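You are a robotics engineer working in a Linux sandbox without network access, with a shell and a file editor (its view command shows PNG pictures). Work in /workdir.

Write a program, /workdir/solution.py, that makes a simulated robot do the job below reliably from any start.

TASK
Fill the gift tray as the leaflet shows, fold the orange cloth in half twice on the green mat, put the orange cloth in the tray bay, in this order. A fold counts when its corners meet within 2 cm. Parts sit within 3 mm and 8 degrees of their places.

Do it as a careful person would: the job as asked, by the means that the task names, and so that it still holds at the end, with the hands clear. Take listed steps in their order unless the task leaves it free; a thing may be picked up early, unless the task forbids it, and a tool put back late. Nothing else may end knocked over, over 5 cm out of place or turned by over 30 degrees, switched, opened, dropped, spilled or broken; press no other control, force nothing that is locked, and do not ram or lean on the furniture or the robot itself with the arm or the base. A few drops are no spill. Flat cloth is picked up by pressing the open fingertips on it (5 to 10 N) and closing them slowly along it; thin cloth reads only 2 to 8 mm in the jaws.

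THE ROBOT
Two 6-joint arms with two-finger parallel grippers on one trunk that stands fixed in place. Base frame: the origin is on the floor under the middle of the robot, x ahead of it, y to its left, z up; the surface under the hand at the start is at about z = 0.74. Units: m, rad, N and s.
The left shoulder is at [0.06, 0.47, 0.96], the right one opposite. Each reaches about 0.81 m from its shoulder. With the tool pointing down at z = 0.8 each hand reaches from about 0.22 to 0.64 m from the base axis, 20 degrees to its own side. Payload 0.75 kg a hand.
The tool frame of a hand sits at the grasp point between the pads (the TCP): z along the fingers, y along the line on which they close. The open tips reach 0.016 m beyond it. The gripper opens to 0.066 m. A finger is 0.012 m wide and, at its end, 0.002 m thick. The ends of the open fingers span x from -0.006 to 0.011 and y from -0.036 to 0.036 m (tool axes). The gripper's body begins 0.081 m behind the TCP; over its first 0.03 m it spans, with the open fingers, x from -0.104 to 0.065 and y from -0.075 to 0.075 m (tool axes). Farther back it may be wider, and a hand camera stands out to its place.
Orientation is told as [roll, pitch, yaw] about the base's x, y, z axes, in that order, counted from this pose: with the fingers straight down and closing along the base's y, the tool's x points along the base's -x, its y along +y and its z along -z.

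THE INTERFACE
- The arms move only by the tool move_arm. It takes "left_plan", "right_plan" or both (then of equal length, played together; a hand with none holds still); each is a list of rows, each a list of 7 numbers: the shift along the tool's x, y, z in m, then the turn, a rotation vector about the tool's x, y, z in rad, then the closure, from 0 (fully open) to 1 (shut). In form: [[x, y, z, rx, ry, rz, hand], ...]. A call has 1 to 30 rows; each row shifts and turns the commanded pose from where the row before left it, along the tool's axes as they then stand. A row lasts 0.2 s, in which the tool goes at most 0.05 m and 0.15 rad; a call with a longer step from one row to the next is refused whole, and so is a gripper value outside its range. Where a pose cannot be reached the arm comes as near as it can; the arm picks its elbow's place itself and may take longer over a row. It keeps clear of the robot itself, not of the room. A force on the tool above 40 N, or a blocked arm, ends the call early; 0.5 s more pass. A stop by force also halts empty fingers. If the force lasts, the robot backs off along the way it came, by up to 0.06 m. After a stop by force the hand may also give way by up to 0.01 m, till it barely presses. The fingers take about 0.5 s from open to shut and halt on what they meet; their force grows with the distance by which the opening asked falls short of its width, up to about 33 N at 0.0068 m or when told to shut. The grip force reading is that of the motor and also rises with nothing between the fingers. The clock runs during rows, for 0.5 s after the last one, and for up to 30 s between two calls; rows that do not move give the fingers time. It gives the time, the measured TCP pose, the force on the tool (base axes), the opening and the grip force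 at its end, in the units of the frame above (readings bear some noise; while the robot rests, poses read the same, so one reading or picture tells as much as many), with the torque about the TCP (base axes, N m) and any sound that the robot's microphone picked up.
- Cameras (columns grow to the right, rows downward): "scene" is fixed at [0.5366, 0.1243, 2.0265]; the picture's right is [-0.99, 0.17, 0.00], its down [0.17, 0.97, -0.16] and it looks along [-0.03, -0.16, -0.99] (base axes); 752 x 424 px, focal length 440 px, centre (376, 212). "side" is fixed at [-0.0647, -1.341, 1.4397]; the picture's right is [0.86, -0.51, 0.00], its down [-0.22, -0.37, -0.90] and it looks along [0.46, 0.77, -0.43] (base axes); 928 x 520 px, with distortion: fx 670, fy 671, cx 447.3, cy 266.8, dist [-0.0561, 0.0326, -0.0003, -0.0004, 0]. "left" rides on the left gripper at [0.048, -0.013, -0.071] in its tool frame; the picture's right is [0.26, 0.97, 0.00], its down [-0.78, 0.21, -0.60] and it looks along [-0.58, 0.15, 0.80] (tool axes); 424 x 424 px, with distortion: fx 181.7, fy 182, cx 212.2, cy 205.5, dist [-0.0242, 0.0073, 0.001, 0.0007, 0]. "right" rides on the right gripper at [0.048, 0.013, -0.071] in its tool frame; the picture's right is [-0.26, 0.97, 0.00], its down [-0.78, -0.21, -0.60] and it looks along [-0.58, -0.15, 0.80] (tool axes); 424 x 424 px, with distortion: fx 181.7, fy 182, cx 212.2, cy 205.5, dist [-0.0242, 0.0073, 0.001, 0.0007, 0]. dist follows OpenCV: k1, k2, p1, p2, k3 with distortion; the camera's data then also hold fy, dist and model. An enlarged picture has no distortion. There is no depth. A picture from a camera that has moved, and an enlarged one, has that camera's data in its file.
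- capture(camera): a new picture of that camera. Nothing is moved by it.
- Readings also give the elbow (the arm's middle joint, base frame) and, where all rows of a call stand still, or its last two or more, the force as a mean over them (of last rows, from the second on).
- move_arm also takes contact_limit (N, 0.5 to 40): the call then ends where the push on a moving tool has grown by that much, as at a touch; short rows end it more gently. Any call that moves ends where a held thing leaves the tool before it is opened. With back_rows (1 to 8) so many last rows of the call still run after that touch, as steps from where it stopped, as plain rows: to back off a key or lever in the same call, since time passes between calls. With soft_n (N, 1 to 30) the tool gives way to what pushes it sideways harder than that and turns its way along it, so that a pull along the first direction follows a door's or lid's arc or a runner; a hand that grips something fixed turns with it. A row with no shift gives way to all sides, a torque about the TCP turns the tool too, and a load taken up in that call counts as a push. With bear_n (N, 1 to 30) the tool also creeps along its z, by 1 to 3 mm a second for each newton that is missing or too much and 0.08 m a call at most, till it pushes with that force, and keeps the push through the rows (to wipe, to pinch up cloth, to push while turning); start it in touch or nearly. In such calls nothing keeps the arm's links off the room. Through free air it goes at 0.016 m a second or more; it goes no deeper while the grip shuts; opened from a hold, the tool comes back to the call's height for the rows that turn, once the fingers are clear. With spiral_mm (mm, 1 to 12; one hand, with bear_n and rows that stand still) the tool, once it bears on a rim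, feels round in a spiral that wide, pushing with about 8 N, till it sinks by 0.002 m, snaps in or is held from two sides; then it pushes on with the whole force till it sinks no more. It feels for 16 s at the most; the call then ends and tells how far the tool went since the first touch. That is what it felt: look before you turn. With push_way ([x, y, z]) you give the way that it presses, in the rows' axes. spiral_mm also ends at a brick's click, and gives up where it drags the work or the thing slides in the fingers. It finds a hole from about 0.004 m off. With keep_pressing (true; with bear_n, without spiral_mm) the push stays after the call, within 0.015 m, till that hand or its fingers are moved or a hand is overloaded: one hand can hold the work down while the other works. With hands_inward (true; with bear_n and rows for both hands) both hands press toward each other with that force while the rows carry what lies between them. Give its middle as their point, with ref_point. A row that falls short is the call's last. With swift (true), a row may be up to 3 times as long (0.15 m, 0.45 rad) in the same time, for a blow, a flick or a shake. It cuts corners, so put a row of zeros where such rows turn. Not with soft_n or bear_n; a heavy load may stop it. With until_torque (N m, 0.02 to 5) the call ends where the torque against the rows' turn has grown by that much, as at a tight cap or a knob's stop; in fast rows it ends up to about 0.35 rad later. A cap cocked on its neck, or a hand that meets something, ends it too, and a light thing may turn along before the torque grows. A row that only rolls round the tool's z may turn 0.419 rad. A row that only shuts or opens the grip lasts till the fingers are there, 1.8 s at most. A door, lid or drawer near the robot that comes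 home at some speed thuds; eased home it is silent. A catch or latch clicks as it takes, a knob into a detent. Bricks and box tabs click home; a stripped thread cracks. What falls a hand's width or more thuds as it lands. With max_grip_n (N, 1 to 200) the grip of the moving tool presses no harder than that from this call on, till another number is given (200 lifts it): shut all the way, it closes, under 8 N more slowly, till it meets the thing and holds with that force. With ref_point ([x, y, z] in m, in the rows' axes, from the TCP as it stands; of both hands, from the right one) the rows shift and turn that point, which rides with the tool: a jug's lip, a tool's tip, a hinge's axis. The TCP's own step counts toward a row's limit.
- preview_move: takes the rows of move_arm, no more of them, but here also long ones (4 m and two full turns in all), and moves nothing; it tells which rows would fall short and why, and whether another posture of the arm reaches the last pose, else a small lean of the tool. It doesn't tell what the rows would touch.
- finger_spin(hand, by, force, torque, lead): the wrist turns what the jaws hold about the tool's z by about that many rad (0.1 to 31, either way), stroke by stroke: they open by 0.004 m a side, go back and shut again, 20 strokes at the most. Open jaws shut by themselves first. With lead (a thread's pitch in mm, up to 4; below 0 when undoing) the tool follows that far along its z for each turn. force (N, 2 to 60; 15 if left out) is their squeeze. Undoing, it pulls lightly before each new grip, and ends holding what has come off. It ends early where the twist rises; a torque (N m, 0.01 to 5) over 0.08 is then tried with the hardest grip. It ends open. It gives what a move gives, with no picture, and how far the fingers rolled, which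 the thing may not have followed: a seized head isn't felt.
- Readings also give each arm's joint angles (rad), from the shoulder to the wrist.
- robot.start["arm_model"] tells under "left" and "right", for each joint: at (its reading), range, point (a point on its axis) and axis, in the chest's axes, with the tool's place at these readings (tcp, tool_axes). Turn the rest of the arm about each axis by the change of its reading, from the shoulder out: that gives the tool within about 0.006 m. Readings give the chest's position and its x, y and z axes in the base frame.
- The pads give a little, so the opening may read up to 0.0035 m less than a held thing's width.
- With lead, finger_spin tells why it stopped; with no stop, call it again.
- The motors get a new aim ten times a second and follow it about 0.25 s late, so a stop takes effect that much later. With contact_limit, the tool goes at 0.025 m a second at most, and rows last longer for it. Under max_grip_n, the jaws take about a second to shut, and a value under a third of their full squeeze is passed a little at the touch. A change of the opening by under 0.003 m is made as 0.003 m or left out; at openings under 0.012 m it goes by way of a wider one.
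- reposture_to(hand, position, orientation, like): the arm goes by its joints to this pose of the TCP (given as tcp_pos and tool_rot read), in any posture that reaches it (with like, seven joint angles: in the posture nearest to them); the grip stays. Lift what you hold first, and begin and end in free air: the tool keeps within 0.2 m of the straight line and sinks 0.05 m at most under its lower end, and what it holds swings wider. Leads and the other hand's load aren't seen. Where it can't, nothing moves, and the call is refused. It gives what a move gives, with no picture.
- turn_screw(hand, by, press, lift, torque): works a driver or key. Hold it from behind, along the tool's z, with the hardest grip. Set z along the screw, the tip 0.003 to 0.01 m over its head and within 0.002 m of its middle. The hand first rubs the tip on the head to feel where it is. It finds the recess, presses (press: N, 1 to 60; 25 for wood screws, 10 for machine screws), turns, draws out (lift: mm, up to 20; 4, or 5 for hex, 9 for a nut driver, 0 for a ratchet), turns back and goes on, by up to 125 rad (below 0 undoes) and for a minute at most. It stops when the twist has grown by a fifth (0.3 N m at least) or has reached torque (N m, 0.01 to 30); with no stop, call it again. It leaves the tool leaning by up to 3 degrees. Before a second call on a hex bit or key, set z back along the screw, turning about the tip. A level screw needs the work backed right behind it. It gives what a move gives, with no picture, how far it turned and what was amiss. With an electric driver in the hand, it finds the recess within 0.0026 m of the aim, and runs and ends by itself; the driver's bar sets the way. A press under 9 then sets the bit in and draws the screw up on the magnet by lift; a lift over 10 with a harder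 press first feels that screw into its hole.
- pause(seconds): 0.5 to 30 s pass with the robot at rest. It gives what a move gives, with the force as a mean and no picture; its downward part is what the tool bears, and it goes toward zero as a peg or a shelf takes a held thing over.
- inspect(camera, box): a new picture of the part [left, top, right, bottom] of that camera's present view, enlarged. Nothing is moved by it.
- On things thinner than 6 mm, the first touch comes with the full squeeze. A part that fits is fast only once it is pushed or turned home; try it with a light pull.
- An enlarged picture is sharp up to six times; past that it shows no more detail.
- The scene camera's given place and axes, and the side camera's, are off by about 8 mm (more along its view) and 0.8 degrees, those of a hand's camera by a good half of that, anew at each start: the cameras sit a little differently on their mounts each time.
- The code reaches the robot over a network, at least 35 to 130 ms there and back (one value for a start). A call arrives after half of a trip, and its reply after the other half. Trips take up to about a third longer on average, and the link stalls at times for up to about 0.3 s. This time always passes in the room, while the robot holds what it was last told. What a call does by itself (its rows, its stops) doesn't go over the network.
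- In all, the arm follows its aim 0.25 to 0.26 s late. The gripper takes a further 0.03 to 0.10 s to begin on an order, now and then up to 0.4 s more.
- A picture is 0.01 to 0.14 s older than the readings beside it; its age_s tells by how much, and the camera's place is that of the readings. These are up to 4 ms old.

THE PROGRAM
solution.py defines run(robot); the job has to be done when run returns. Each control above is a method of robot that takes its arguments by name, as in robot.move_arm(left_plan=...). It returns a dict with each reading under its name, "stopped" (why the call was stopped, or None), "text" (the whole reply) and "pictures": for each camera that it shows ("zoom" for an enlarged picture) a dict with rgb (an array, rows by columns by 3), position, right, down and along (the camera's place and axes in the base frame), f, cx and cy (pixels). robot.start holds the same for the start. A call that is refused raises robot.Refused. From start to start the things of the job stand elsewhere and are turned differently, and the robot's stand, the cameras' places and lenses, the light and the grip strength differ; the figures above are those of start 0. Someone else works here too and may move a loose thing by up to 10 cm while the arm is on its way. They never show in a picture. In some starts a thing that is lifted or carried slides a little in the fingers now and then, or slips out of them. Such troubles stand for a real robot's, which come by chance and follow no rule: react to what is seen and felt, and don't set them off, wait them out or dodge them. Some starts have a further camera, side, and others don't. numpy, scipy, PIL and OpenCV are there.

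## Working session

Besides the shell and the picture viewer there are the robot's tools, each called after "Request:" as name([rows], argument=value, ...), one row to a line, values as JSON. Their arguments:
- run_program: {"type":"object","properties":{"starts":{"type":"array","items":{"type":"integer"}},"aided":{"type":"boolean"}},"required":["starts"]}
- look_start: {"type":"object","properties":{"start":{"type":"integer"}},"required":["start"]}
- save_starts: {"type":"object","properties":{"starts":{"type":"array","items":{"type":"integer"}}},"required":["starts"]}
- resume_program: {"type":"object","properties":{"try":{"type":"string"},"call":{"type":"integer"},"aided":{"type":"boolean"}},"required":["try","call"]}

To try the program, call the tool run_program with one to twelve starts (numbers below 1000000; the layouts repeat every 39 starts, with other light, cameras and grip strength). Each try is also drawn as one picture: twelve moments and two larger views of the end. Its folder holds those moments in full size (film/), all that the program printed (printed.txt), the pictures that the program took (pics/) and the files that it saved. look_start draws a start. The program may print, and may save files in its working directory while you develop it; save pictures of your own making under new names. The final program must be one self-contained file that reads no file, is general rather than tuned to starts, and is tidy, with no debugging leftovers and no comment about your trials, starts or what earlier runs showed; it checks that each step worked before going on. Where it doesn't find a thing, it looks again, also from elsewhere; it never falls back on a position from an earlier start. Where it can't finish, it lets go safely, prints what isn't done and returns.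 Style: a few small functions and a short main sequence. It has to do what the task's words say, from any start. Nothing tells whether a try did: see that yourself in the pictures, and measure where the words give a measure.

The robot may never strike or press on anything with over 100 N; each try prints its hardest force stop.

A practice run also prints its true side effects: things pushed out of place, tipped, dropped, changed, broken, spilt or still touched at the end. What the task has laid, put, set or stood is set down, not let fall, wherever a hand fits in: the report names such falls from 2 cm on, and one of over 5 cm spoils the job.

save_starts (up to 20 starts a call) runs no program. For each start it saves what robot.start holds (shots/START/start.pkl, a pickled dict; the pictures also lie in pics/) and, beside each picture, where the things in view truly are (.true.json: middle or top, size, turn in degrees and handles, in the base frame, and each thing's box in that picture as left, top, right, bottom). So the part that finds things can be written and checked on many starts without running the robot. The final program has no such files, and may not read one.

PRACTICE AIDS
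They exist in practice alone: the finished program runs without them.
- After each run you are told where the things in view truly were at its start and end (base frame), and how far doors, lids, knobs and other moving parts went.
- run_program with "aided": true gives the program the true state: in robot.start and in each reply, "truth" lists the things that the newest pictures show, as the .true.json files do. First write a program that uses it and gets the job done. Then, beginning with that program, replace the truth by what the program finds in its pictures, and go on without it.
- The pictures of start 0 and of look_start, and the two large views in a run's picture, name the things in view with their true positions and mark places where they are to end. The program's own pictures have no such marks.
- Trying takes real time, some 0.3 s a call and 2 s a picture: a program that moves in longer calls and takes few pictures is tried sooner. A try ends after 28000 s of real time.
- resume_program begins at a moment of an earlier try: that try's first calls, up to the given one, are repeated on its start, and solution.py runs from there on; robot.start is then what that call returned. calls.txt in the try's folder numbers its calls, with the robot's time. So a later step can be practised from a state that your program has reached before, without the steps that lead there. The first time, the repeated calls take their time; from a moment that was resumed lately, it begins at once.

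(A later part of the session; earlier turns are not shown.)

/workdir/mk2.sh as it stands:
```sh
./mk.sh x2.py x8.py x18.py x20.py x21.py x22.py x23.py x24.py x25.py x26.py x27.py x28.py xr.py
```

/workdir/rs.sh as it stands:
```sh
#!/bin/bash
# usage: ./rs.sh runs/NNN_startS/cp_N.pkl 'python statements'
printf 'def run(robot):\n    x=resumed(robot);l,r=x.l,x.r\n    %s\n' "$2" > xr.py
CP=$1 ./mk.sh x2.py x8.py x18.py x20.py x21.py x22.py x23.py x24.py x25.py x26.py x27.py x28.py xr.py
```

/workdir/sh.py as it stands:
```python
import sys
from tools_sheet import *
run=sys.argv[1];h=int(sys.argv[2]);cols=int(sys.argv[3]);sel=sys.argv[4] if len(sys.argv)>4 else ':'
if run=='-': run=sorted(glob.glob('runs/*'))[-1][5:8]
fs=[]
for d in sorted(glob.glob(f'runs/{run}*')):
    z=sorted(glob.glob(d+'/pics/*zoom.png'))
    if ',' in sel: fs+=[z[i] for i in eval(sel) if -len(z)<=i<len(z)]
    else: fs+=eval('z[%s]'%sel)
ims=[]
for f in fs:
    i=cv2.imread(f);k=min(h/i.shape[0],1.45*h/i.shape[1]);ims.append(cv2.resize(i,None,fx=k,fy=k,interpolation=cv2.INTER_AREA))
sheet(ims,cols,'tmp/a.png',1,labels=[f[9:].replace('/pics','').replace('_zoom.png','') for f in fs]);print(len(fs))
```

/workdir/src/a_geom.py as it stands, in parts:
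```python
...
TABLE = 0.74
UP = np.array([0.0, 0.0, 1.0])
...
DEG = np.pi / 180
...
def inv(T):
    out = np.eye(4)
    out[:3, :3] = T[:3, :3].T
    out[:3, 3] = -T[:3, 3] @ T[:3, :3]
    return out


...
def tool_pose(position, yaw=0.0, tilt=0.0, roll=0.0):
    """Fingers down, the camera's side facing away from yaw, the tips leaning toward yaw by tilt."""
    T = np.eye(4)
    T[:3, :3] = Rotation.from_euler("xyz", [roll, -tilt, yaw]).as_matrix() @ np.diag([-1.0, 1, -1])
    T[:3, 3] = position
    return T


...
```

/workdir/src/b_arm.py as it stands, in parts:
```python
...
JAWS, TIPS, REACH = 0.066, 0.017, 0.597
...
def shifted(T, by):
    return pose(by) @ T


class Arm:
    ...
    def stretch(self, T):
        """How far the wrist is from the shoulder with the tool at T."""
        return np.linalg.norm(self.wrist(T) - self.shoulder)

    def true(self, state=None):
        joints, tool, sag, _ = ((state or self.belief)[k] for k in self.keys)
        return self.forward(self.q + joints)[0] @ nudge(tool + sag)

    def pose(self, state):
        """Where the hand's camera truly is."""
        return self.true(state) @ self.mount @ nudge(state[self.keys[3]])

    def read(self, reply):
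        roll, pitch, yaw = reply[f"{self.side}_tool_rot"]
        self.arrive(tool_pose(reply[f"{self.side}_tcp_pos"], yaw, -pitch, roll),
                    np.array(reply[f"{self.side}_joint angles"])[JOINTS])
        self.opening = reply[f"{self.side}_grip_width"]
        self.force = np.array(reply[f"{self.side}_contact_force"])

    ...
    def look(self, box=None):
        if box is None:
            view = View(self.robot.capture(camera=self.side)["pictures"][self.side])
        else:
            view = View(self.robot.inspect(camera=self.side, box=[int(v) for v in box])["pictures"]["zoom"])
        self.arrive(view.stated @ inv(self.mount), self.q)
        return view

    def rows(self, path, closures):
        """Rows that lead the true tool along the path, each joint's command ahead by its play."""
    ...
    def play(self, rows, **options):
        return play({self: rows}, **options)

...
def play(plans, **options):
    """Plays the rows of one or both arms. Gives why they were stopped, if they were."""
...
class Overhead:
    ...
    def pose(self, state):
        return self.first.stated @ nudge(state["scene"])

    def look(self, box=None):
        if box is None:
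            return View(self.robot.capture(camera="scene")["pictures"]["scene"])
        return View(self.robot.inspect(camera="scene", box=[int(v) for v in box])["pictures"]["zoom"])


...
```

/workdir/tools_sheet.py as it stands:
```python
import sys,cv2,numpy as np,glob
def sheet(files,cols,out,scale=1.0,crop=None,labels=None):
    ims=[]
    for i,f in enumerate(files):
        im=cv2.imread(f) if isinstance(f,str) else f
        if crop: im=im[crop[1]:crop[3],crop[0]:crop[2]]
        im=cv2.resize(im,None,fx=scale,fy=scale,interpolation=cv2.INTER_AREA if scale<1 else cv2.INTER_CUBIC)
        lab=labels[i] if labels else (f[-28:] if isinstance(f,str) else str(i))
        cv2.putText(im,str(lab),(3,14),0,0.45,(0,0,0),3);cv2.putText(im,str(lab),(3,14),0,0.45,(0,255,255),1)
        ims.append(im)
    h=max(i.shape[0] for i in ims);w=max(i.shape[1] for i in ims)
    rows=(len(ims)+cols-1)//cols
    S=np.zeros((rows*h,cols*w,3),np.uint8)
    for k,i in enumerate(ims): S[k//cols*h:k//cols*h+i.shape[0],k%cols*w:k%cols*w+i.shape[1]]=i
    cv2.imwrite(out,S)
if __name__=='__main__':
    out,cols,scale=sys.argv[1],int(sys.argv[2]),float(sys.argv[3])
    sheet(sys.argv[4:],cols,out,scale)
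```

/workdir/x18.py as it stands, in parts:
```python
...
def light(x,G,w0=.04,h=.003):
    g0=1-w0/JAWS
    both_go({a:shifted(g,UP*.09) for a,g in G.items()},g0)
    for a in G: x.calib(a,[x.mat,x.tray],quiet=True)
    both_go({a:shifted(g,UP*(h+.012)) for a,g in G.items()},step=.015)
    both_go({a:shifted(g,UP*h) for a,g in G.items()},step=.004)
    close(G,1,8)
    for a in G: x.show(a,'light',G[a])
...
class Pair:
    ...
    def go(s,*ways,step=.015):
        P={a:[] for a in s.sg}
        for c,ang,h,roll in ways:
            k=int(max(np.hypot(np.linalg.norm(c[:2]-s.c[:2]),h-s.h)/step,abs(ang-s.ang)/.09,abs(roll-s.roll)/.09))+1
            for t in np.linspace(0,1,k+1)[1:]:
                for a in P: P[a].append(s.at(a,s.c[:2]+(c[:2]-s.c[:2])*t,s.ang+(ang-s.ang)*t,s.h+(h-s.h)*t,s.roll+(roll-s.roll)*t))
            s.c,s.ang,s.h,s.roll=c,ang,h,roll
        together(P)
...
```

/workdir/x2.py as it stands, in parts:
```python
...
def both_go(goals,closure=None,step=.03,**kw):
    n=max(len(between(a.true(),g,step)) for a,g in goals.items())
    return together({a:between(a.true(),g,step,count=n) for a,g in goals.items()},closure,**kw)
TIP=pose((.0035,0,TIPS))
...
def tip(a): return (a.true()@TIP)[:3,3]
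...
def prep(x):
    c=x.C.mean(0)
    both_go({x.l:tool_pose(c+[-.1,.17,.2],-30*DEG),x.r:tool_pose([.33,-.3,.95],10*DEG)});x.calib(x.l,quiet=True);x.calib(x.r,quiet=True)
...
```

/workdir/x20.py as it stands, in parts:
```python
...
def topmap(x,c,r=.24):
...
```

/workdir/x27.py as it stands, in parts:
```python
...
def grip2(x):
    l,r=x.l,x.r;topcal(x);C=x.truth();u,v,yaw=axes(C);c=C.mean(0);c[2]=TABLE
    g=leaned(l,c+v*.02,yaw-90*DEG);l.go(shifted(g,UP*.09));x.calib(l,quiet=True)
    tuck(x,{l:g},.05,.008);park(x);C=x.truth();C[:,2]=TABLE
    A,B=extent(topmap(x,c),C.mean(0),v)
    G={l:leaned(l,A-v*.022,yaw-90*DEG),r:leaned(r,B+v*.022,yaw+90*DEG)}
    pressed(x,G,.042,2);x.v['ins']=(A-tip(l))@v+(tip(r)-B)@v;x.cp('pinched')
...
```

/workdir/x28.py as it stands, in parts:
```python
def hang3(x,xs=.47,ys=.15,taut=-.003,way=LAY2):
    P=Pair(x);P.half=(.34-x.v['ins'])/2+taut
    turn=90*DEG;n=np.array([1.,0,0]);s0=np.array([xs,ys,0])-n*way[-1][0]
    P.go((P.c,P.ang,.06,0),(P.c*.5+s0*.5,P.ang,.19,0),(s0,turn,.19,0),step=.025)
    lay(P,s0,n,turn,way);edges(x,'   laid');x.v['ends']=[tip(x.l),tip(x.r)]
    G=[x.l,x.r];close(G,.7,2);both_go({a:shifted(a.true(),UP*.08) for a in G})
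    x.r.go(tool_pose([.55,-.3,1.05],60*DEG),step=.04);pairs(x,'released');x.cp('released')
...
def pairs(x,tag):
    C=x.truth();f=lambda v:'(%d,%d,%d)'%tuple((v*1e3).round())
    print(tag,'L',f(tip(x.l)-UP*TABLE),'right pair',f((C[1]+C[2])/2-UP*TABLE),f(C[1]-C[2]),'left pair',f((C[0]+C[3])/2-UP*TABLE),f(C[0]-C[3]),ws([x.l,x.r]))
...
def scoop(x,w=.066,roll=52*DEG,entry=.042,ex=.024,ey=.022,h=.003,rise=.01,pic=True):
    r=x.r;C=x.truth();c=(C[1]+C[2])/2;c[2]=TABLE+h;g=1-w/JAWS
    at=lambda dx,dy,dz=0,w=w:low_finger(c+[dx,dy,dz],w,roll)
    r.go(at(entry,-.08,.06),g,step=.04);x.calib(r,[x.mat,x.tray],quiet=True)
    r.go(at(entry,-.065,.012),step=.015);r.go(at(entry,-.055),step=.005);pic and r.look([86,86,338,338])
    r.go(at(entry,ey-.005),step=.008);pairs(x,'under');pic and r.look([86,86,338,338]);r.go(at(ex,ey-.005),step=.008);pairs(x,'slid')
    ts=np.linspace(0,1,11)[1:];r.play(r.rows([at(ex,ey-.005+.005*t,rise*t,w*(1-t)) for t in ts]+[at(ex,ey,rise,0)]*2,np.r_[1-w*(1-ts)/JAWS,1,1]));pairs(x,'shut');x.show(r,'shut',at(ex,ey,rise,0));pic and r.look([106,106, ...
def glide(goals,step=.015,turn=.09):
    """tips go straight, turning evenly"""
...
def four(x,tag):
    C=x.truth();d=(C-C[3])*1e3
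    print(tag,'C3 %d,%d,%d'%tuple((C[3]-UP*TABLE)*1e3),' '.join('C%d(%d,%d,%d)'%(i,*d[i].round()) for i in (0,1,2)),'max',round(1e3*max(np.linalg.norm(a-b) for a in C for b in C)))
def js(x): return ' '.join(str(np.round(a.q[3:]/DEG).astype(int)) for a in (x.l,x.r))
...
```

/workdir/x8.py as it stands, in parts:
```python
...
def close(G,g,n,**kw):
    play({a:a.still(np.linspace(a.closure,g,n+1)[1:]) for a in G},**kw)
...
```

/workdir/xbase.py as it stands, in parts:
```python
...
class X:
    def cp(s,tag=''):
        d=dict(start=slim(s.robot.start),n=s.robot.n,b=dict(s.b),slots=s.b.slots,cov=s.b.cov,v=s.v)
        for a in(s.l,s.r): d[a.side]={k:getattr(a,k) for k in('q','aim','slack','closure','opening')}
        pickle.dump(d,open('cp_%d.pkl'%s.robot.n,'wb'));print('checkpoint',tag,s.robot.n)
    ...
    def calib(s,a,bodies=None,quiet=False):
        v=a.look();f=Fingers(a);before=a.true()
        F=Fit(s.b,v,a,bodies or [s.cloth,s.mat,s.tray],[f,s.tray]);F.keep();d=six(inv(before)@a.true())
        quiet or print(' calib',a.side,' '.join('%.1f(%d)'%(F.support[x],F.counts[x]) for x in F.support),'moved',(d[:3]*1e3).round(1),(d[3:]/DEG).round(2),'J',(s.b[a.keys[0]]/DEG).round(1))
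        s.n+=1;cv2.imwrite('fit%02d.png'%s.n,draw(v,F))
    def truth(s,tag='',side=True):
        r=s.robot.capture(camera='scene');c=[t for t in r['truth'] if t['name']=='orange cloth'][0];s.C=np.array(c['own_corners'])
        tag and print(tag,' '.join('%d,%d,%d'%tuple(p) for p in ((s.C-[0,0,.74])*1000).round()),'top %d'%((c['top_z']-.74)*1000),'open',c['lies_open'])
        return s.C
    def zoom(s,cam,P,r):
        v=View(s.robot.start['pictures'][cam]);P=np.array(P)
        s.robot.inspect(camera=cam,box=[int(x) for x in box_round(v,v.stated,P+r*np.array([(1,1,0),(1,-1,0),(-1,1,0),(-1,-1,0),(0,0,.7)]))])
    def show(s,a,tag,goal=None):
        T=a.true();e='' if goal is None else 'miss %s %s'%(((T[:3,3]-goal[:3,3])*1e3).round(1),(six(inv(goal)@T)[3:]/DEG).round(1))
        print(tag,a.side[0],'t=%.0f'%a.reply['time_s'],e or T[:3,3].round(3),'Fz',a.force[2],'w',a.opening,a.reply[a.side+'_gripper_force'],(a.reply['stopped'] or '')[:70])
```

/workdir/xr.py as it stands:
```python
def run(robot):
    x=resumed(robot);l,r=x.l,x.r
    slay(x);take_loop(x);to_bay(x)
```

View /workdir/tmp/a.png

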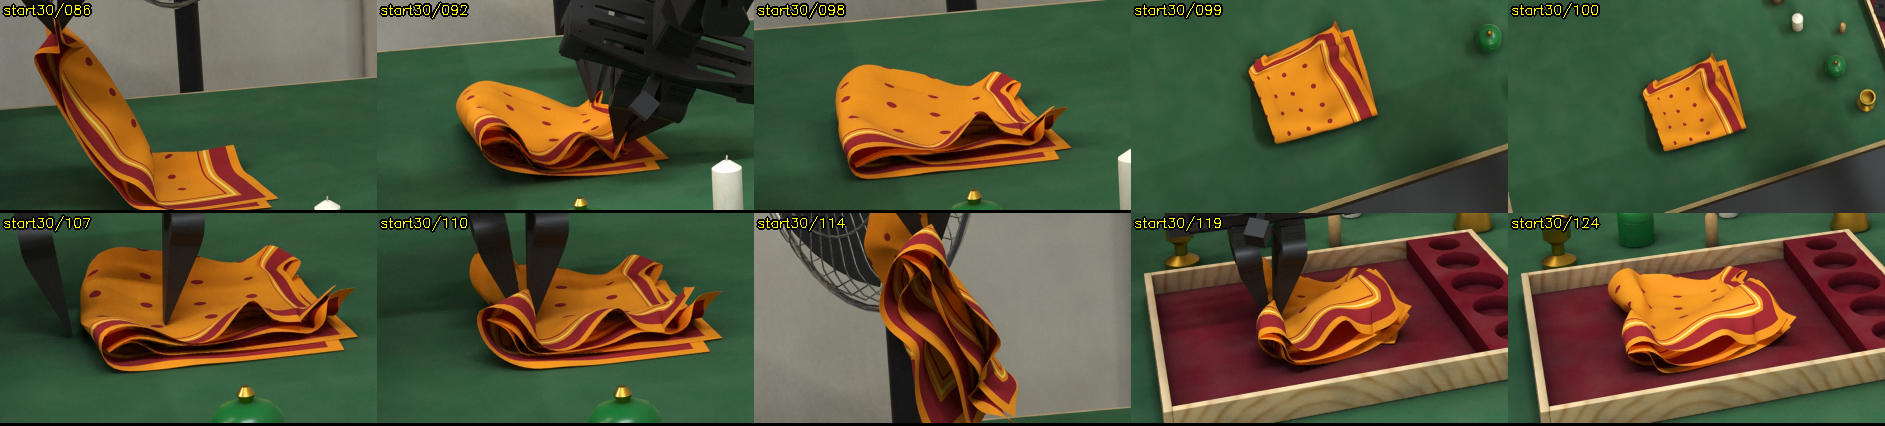

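```bash
cd /workdir; cat > x29.py <<'EOF'
def rp(p,roll,pitch,yaw=0):
    return pose(p)@pose(rotvec=(roll*DEG,0,0))@pose(rotvec=(0,-pitch*DEG,0))@tool_pose((0,0,0),yaw*DEG)@inv(TIP)
def repinch2(x,w0=.036,h=.007,pic=False):
    l=x.l;B=np.r_[x.v['ends'][1][:2],TABLE]
    glide({l:rp(B+[0,.1,.1],-10,0,0)},.04);glide({l:rp(B+UP*.09,-20,0,90)},.04)
    light(x,{l:rp(B,-20,0,90)},w0,h);pairs(x,'repinched');x.v['depth']=tip(l)[0]-(x.C[1,0]+x.C[2,0])/2
    glide({l:rp(B+[-.025,.01,.08],-20,0,90)},.012);pairs(x,'sail');x.cp('sail')
def flipy(x,ex=.024,end=.034,roll=-20,top=(-.10,.22),pic=True,xl=.45):
    l,r=x.l,x.r;span=x.v['depth']-ex+.008;print('span',round(span,3),'now',np.linalg.norm(tip(l)-tip(r)).round(3))
    def to(y,h,rr,rl=-38,pr=30,yl=0,xl=xl,dh=0):
        glide({l:rp([xl,y,TABLE+h+dh],rl,0,yl),r:rp([xl-np.sqrt(span**2-dh**2),y,TABLE+h],rr,pr)},.012)
    y0=tip(r)[1]
    to(y0-.01,.08,35,-25,15,55,dh=.04);pic and x.zoom('side',[xl-.06,y0+.08,.8],.16)
    to((y0+top[0])/2,.17,12,-32,30,15);to(*top,0);four(x,'top');print(js(x),[round(a.stretch(a.true()),2) for a in(l,r)]);pic and x.zoom('side',[xl-.06,top[0]+.04,.83],.16);x.cp('top')
    C=x.C;b=(C[0]+C[3])/2;ear=(C[1]+C[2])/2-tip(r);xl=b[0]-ear[0]+span;ye=b[1];print('ear',(ear*1e3).round(),'xl,ye',round(xl,3),round(ye,3))
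    to(ye-.13,.15,0,xl=xl);to(ye-.065,.08,roll*.6,xl=xl);to(ye-end,.014,roll,xl=xl);four(x,'laid');print(js(x),[round(a.stretch(a.true()),2) for a in(l,r)]);pic and x.zoom('side',[xl-.06,ye-.08,.76],.12);x.cp('laid2')
    close([l,r],.75,2);both_go({a:shifted(a.true(),UP*.06+[0,.02,0]) for a in(l,r)});glide({l:rp([.3,.35,1],0,0,-30)},.04);glide({r:rp([.28,-.4,1.0],0,0,30)},.04);four(x,'FOLD2');x.zoom('side',[xl-.06,ye-.08,.75],.11);x.zoom('scene',[xl-.06,ye-.08,.74],.12);x.cp('fold2')
EOF
sed -i 's/x28.py xr.py/x28.py x29.py xr.py/' rs.sh mk2.sh
./rs.sh runs/055_start30/cp_31.pkl 'repinch2(x);scoop(x,pic=False);flipy(x)'
```

```text
(no output)
```

Request:
resume_program(try="055_start30", call=31, aided=true)

```text
start 30: the program ran to its end; ended at 111 s after 39 calls; force stops 0; side effects: none; picture: runs/061_start30/film.png
truly, at the start (base frame, m): incense stand middle [0.526, -0.207, 0.757], turned -169.0 degrees; blue powder jar middle [0.605, -0.418, 0.765], turned 145.0 degrees; brass bell middle [0.572, -0.301, 0.779], turned 139.0 degrees; green powder jar middle [0.358, -0.265, 0.765], turned -14.0 degrees; brass candlestick middle [0.279, -0.298, 0.763], turned -128.0 degrees; white candle middle [0.461, -0.225, 0.765], turned -2.0 degrees; stubby incense stick middle [0.427, -0.302, 0.758], turned 3.0 degrees; orange cloth middle [0.439, 0.009, 0.742], its own corners [[0.257, 0.16, 0.74], [0.282, -0.168, 0.74], [0.621, -0.144, 0.74], [0.596, 0.185, 0.74]], 100% lying open; green mat top [0.547, -0.18, 0.74], turned -90.0 degrees; tray bay top [0.365, -0.485, 0.745], turned -90.0 degrees; red-lined gift tray middle [0.396, -0.485, 0.752], turned -90.0 degrees; leaflet middle [0.768, -0.468, 0.873], turned -82.0 degrees
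truly, at the end (base frame, m): incense stand middle [0.526, -0.207, 0.757], turned -169.0 degrees; blue powder jar middle [0.605, -0.418, 0.765], turned 145.0 degrees; brass bell middle [0.572, -0.301, 0.779], turned 139.0 degrees; green powder jar middle [0.358, -0.265, 0.765], turned -14.0 degrees; brass candlestick middle [0.279, -0.298, 0.763], turned -128.0 degrees; white candle middle [0.461, -0.225, 0.765], turned -2.0 degrees; stubby incense stick middle [0.427, -0.302, 0.758], turned 3.0 degrees; orange cloth middle [0.408, -0.015, 0.748], its own corners [[0.316, 0.029, 0.741], [0.337, 0.05, 0.74], [0.328, 0.057, 0.74], [0.323, 0.03, 0.74]], 22% lying open; green mat top [0.547, -0.18, 0.74], turned -90.0 degrees; tray bay top [0.365, -0.485, 0.745], turned -90.0 degrees; red-lined gift tray middle [0.396, -0.485, 0.752], turned -90.0 degrees; floor fan vanes middle [0.447, 0.684, 0.99], turned to 0.0 degrees (shut 0.0, open 180.0)
truly, parts that move: floor fan vanes turns from 0 (shut) to 180 (open) degrees: 0 at the start, 0 to 0 on the way, 0 at the end
light l t=70 miss [2.4 0.6 7.4] [ 0.4  0.3 -0.1] Fz 1.5 w 0.0015 33.1 
repinched L (476,2,7) right pair (342,-24,0) (5,3,1) left pair (338,314,0) (-6,-1,1) 1.5 20.4
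sail L (445,15,74) right pair (342,-26,2) (8,3,4) left pair (339,312,0) (-6,-1,0) 1.5 20.4
checkpoint sail 41
under L (445,15,74) right pair (344,-27,2) (10,2,4) left pair (340,310,0) (-7,-1,0) 1.5 66.0
slid L (445,15,74) right pair (344,-27,2) (11,2,4) left pair (340,310,0) (-7,-1,0) 1.5 66.0
shut L (445,15,74) right pair (340,-22,25) (5,8,12) left pair (340,308,0) (-6,-1,0) 1.5 1.8
shut r t=86 miss [-7.2  4.5  1.4] [-0.1  1.1  0. ] Fz 3.0 w 0.0018 33.0 
checkpoint scooped 52
span 0.118 now 0.106
top C3 330,59,0 C0(-9,-2,0) C1(-17,-158,235) C2(-25,-160,233) max 284
[26 68 45] [-29  63  79] [np.float64(0.6), np.float64(0.45)]
checkpoint top 58
ear [-22.  -0.  14.] xl,ye 0.466 0.058
laid C3 323,31,0 C0(-8,-1,1) C1(10,-3,27) C2(1,-3,26) max 32
[50 39  2] [-34  83  75] [np.float64(0.52), np.float64(0.59)]
checkpoint laid2 63
FOLD2 C3 323,30,0 C0(-7,-1,1) C1(14,20,0) C2(5,27,0) max 30
checkpoint fold2 70
```

```bash
cd /workdir; python3 sh.py - 280 5 "-5:"
```

```text
5
```

View /workdir/tmp/a.png

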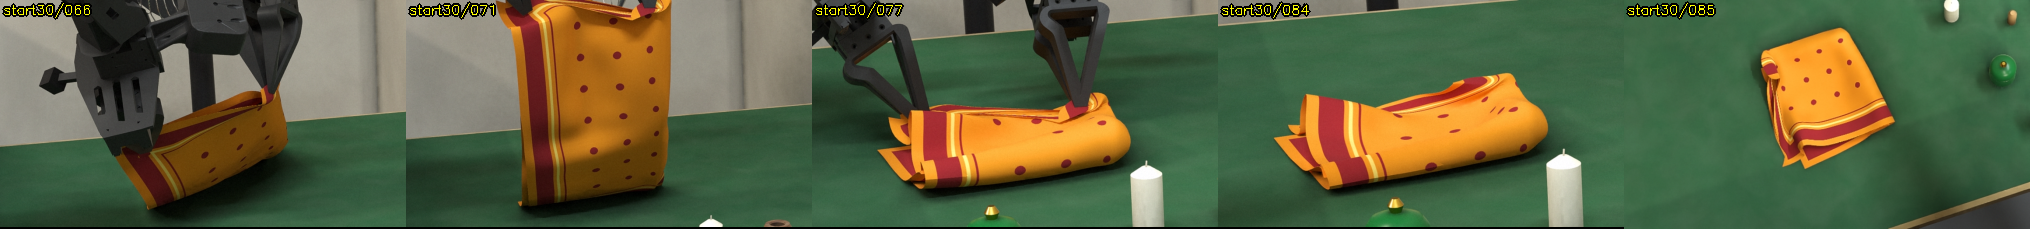

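```bash
cd /workdir; python3 - <<'EOF'
s=open('x29.py').read()
a=s.index("    C=x.C;b=(C[0]+C[3])/2;ear")
s=s[:a]+'''    finish_flip(x,ex,end,roll,pic,xl)
def finish_flip(x,ex=.024,end=.034,roll=-20,pic=True,xl=.45):
    l,r=x.l,x.r;span=x.v['depth']-ex+.008
    def to(y,h,rr,xl): glide({l:rp([xl,y,TABLE+h],-38,0,0),r:rp([xl-span,y,TABLE+h],rr,30)},.012)
    def aim():
        C=x.truth();b=(C[0]+C[3])/2;ear=(C[1]+C[2])/2-tip(r);return b[0]-ear[0]+span,b[1]
    xl,ye=aim();to(ye-.15,.15,0,xl);to(ye-.105,.085,roll*.6,xl);four(x,'low');pic and r.look();xl,ye=aim()
    to(ye-end-.015,.04,roll,xl);four(x,'lower');pic and r.look();to(ye-end,.014,roll,xl);four(x,'laid');print(js(x),[round(a.stretch(a.true()),2) for a in(l,r)]);pic and r.look();x.cp('laid2')
    close([l,r],.75,2);both_go({a:shifted(a.true(),UP*.06+[0,.02,0]) for a in(l,r)});glide({l:rp([.3,.35,1],0,0,-30)},.04);glide({r:rp([.28,-.4,1.0],0,0,30)},.04);four(x,'FOLD2');x.zoom('side',[xl-.06,ye-.08,.75],.11);x.zoom('scene',[xl-.06,ye-.08,.74],.12);x.cp('fold2')
def loop_y(x,inside=.035,w=.05,h=-.002,pic=True,c0=(.39,-.03,0),t=.5):
    r=x.r;P=topmap(x,np.array(c0),.15);x0,x1=np.percentile(P[:,0],[2,98]);px=x0+(x1-x0)*t;ye=np.percentile(P[abs(P[:,0]-px)<.01,1],.3);print('loop',round(px,3),round(ye,3),round(x1-x0,3))
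    at=lambda w,z:rp([px,ye+inside-w/2,TABLE+z],0,10)
    r.go(at(w,.1),1-w/JAWS,step=.04);x.calib(r,[x.mat,x.tray],quiet=True);r.go(at(w,.015),step=.015);r.go(at(w,h),step=.004);four(x,'pinned')
    ws_=np.linspace(w,0,13)[1:];r.play(r.rows([at(k,h) for k in ws_]+[at(0,h)]*2,np.r_[1-ws_/JAWS,1,1]));four(x,'shut');x.show(r,'shut',at(0,h));pic and r.look();x.cp('loop held')
def drag(x,H=.05,D=.07):
    r=x.r;p=tip(r)*(1,1,0)+UP*TABLE
    glide({r:rp(p+[0,.005,H],0,10)},.012);four(x,'lifted');glide({r:rp(p+[0,-D+.02,H],0,10)},.012);four(x,'dragged');x.zoom('side',p+[0,0,.02],.11);glide({r:rp(p+[0,-D,.006],0,10)},.012);four(x,'down')
    close([r],.6,2);r.go(shifted(r.true(),UP*.1));glide({r:rp([.28,-.4,1.0],0,0,30)},.04);four(x,'END');x.zoom('side',p+[0,0,.01],.11)
'''
open('x29.py','w').write(s)
EOF
./rs.sh runs/061_start30/cp_58.pkl 'finish_flip(x);loop_y(x);drag(x)'
```

```text
(no output)
```

Request:
resume_program(try="061_start30", call=58, aided=true)

```text
start 30: the program ran to its end; ended at 134 s after 40 calls; force stops 0; side effects: none; picture: runs/062_start30/film.png
truly, at the start (base frame, m): incense stand middle [0.526, -0.207, 0.757], turned -169.0 degrees; blue powder jar middle [0.605, -0.418, 0.765], turned 145.0 degrees; brass bell middle [0.572, -0.301, 0.779], turned 139.0 degrees; green powder jar middle [0.358, -0.265, 0.765], turned -14.0 degrees; brass candlestick middle [0.279, -0.298, 0.763], turned -128.0 degrees; white candle middle [0.461, -0.225, 0.765], turned -2.0 degrees; stubby incense stick middle [0.427, -0.302, 0.758], turned 3.0 degrees; orange cloth middle [0.439, 0.009, 0.742], its own corners [[0.257, 0.16, 0.74], [0.282, -0.168, 0.74], [0.621, -0.144, 0.74], [0.596, 0.185, 0.74]], 100% lying open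; green mat top [0.547, -0.18, 0.74], turned -90.0 degrees; tray bay top [0.365, -0.485, 0.745], turned -90.0 degrees; red-lined gift tray middle [0.396, -0.485, 0.752], turned -90.0 degrees; leaflet middle [0.768, -0.468, 0.873], turned -82.0 degrees
truly, at the end (base frame, m): incense stand middle [0.526, -0.207, 0.757], turned -169.0 degrees; blue powder jar middle [0.605, -0.418, 0.765], turned 145.0 degrees; brass bell middle [0.572, -0.301, 0.779], turned 139.0 degrees; green powder jar middle [0.358, -0.265, 0.765], turned -14.0 degrees; brass candlestick middle [0.279, -0.298, 0.763], turned -128.0 degrees; white candle middle [0.461, -0.225, 0.765], turned -2.0 degrees; stubby incense stick middle [0.427, -0.302, 0.758], turned 3.0 degrees; orange cloth middle [0.407, -0.071, 0.749], its own corners [[0.319, -0.002, 0.741], [0.34, -0.017, 0.75], [0.323, -0.032, 0.747], [0.327, -0.006, 0.74]], 19% lying open; green mat top [0.547, -0.18, 0.74], turned -90.0 degrees; tray bay top [0.365, -0.485, 0.745], turned -90.0 degrees; red-lined gift tray middle [0.396, -0.485, 0.752], turned -90.0 degrees; floor fan vanes middle [0.447, 0.684, 0.99], turned to 0.0 degrees (shut 0.0, open 180.0)
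truly, parts that move: floor fan vanes turns from 0 (shut) to 180 (open) degrees: 0 at the start, 0 to 0 on the way, 0 at the end
low C3 321,28,0 C0(-8,1,1) C1(9,-85,100) C2(1,-87,99) max 132
lower C3 321,28,0 C0(-7,2,1) C1(1,-44,52) C2(-8,-46,50) max 69
laid C3 322,30,0 C0(-8,2,1) C1(2,-31,29) C2(-7,-34,28) max 45
[47 39  8] [-34  76  80] [np.float64(0.53), np.float64(0.56)]
checkpoint laid2 70
FOLD2 C3 322,28,0 C0(-7,2,1) C1(16,0,10) C2(4,-3,21) max 25
checkpoint fold2 77
loop 0.403 -0.098 0.158
pinned C3 322,28,0 C0(-7,3,1) C1(17,1,14) C2(2,-2,20) max 27
shut C3 323,25,0 C0(-8,3,1) C1(16,0,11) C2(0,1,17) max 26
shut r t=123 miss [ 3.1 -2.6  3.1] [-0.   0.3  0.4] Fz 8.1 w 0.0018 12.7 
checkpoint loop held 86
lifted C3 323,29,0 C0(-8,4,1) C1(14,-1,1) C2(2,4,14) max 23
dragged C3 326,-2,0 C0(-8,4,1) C1(12,-10,2) C2(7,-19,3) max 28
down C3 327,-6,0 C0(-8,4,1) C1(12,-14,12) C2(7,-23,14) max 34
END C3 327,-6,0 C0(-8,4,1) C1(13,-11,10) C2(-4,-26,7) max 31
```

```bash
cd /workdir; cat > sp.py <<'EOF'
import sys
from tools_sheet import *
run=sys.argv[1];h=int(sys.argv[2]);cols=int(sys.argv[3]);pat=sys.argv[4];sel=sys.argv[5] if len(sys.argv)>5 else ':'
if run=='-': run=sorted(glob.glob('runs/*'))[-1][5:8]
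fs=[]
for d in sorted(glob.glob(f'runs/{run}*')):
    z=sorted(f for p in pat.split('+') for f in glob.glob(d+f'/pics/*{p}.png')+glob.glob(d+f'/{p}*.png'))
    fs+=[z[i] for i in eval(sel) if -len(z)<=i<len(z)] if ',' in sel else eval('z[%s]'%sel)
ims=[]
for f in fs:
    i=cv2.imread(f);k=min(h/i.shape[0],1.45*h/i.shape[1]);ims.append(cv2.resize(i,None,fx=k,fy=k,interpolation=cv2.INTER_AREA))
sheet(ims,cols,'tmp/a.png',1,labels=[f[14:].replace('/pics','').replace('.png','') for f in fs]);print(len(fs))
EOF
python3 sp.py - 280 5 right+zoom "-10:"
```

```text
10
```

View /workdir/tmp/a.png

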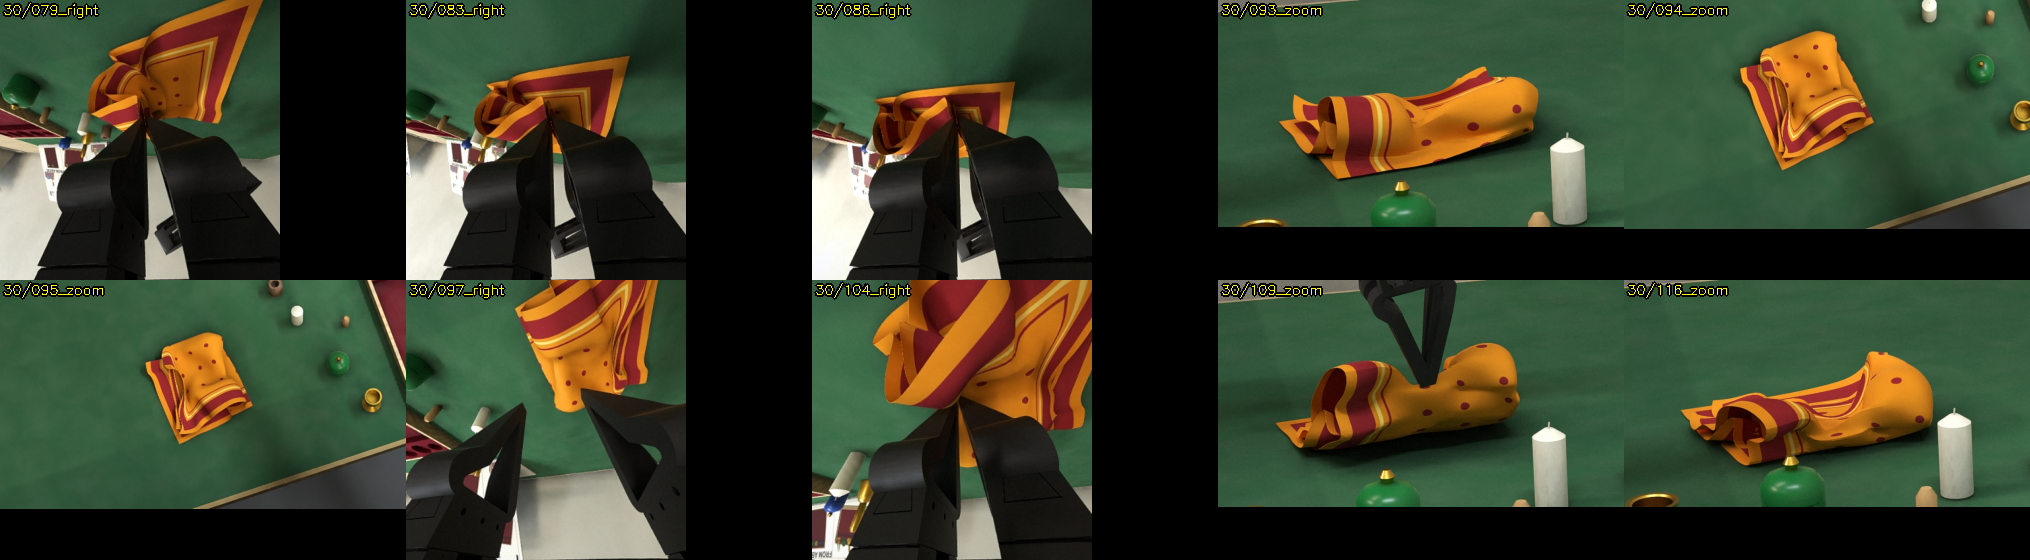

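```bash
cd /workdir; python3 - <<'EOF'
s=open('x29.py').read()
a=s.index("def flipy");b=s.index("def loop_y")
s=s[:a]+'''def flipy(x,ex=.024,top=(-.135,.155),pic=True,xl=.42,**kw):
    l,r=x.l,x.r;span=x.v['depth']-ex+.008;print('span',round(span,3),'now',np.linalg.norm(tip(l)-tip(r)).round(3))
    def to(y,h,rr,rl=-45,pr=30,yl=0,xl=xl,dh=0):
        glide({l:rp([xl,y,TABLE+h+dh],rl,0,yl),r:rp([xl-np.sqrt(span**2-dh**2),y,TABLE+h],rr,pr)},.012)
    y0=tip(r)[1]
    to(y0-.015,.07,35,-28,15,55,dh=.04)
    to((y0+top[0])/2,.13,20,-38,30,15);to(*top,10);four(x,'top');print(js(x),[round(a.stretch(a.true()),2) for a in(l,r)]);pic and x.zoom('side',[xl-.06,top[0]+.07,.8],.13);x.cp('top')
    finish_flip(x,ex,pic=pic,**kw)
def finish_flip(x,ex=.024,end=(.036,.02),roll=-20,pic=True):
    l,r=x.l,x.r;span=x.v['depth']-ex+.008
    def to(y,h,rr,xl): glide({l:rp([xl,y,TABLE+h],-42,0,0),r:rp([xl-span,y,TABLE+h],rr,30)},.012)
    def aim():
        C=x.truth();b=(C[0]+C[3])/2;ear=(C[1]+C[2])/2-tip(r);return b[0]-ear[0]+span,b[1]
    xl,ye=aim();to(ye-.14,.145,0,xl);to(ye-.09,.11,roll*.6,xl);four(x,'low');xl,ye=aim()
    to(ye-end[0]-.015,.06,roll,xl);to(ye-end[0],end[1],roll,xl);four(x,'laid');print(js(x),[round(a.stretch(a.true()),2) for a in(l,r)]);pic and r.look();x.cp('laid2')
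    close([l,r],.75,2);both_go({a:shifted(a.true(),UP*.06+[0,.02,0]) for a in(l,r)});glide({l:rp([.3,.35,1],0,0,-30)},.04);glide({r:rp([.28,-.4,1.0],0,0,30)},.04);four(x,'FOLD2');x.zoom('side',[xl-.06,ye-.08,.75],.11);x.cp('fold2')
'''+s[b:]
open('x29.py','w').write(s)
EOF
cat > xr.py <<'EOF'
def run(robot):
    x=X(robot);l,r=x.l,x.r;prep(x);grip2(x);hang3(x,.445,.12);repinch2(x);scoop(x,pic=False);flipy(x);loop_y(x,pic=False);drag(x,D=.06)
EOF
./mk2.sh
```

```text
(no output)
```

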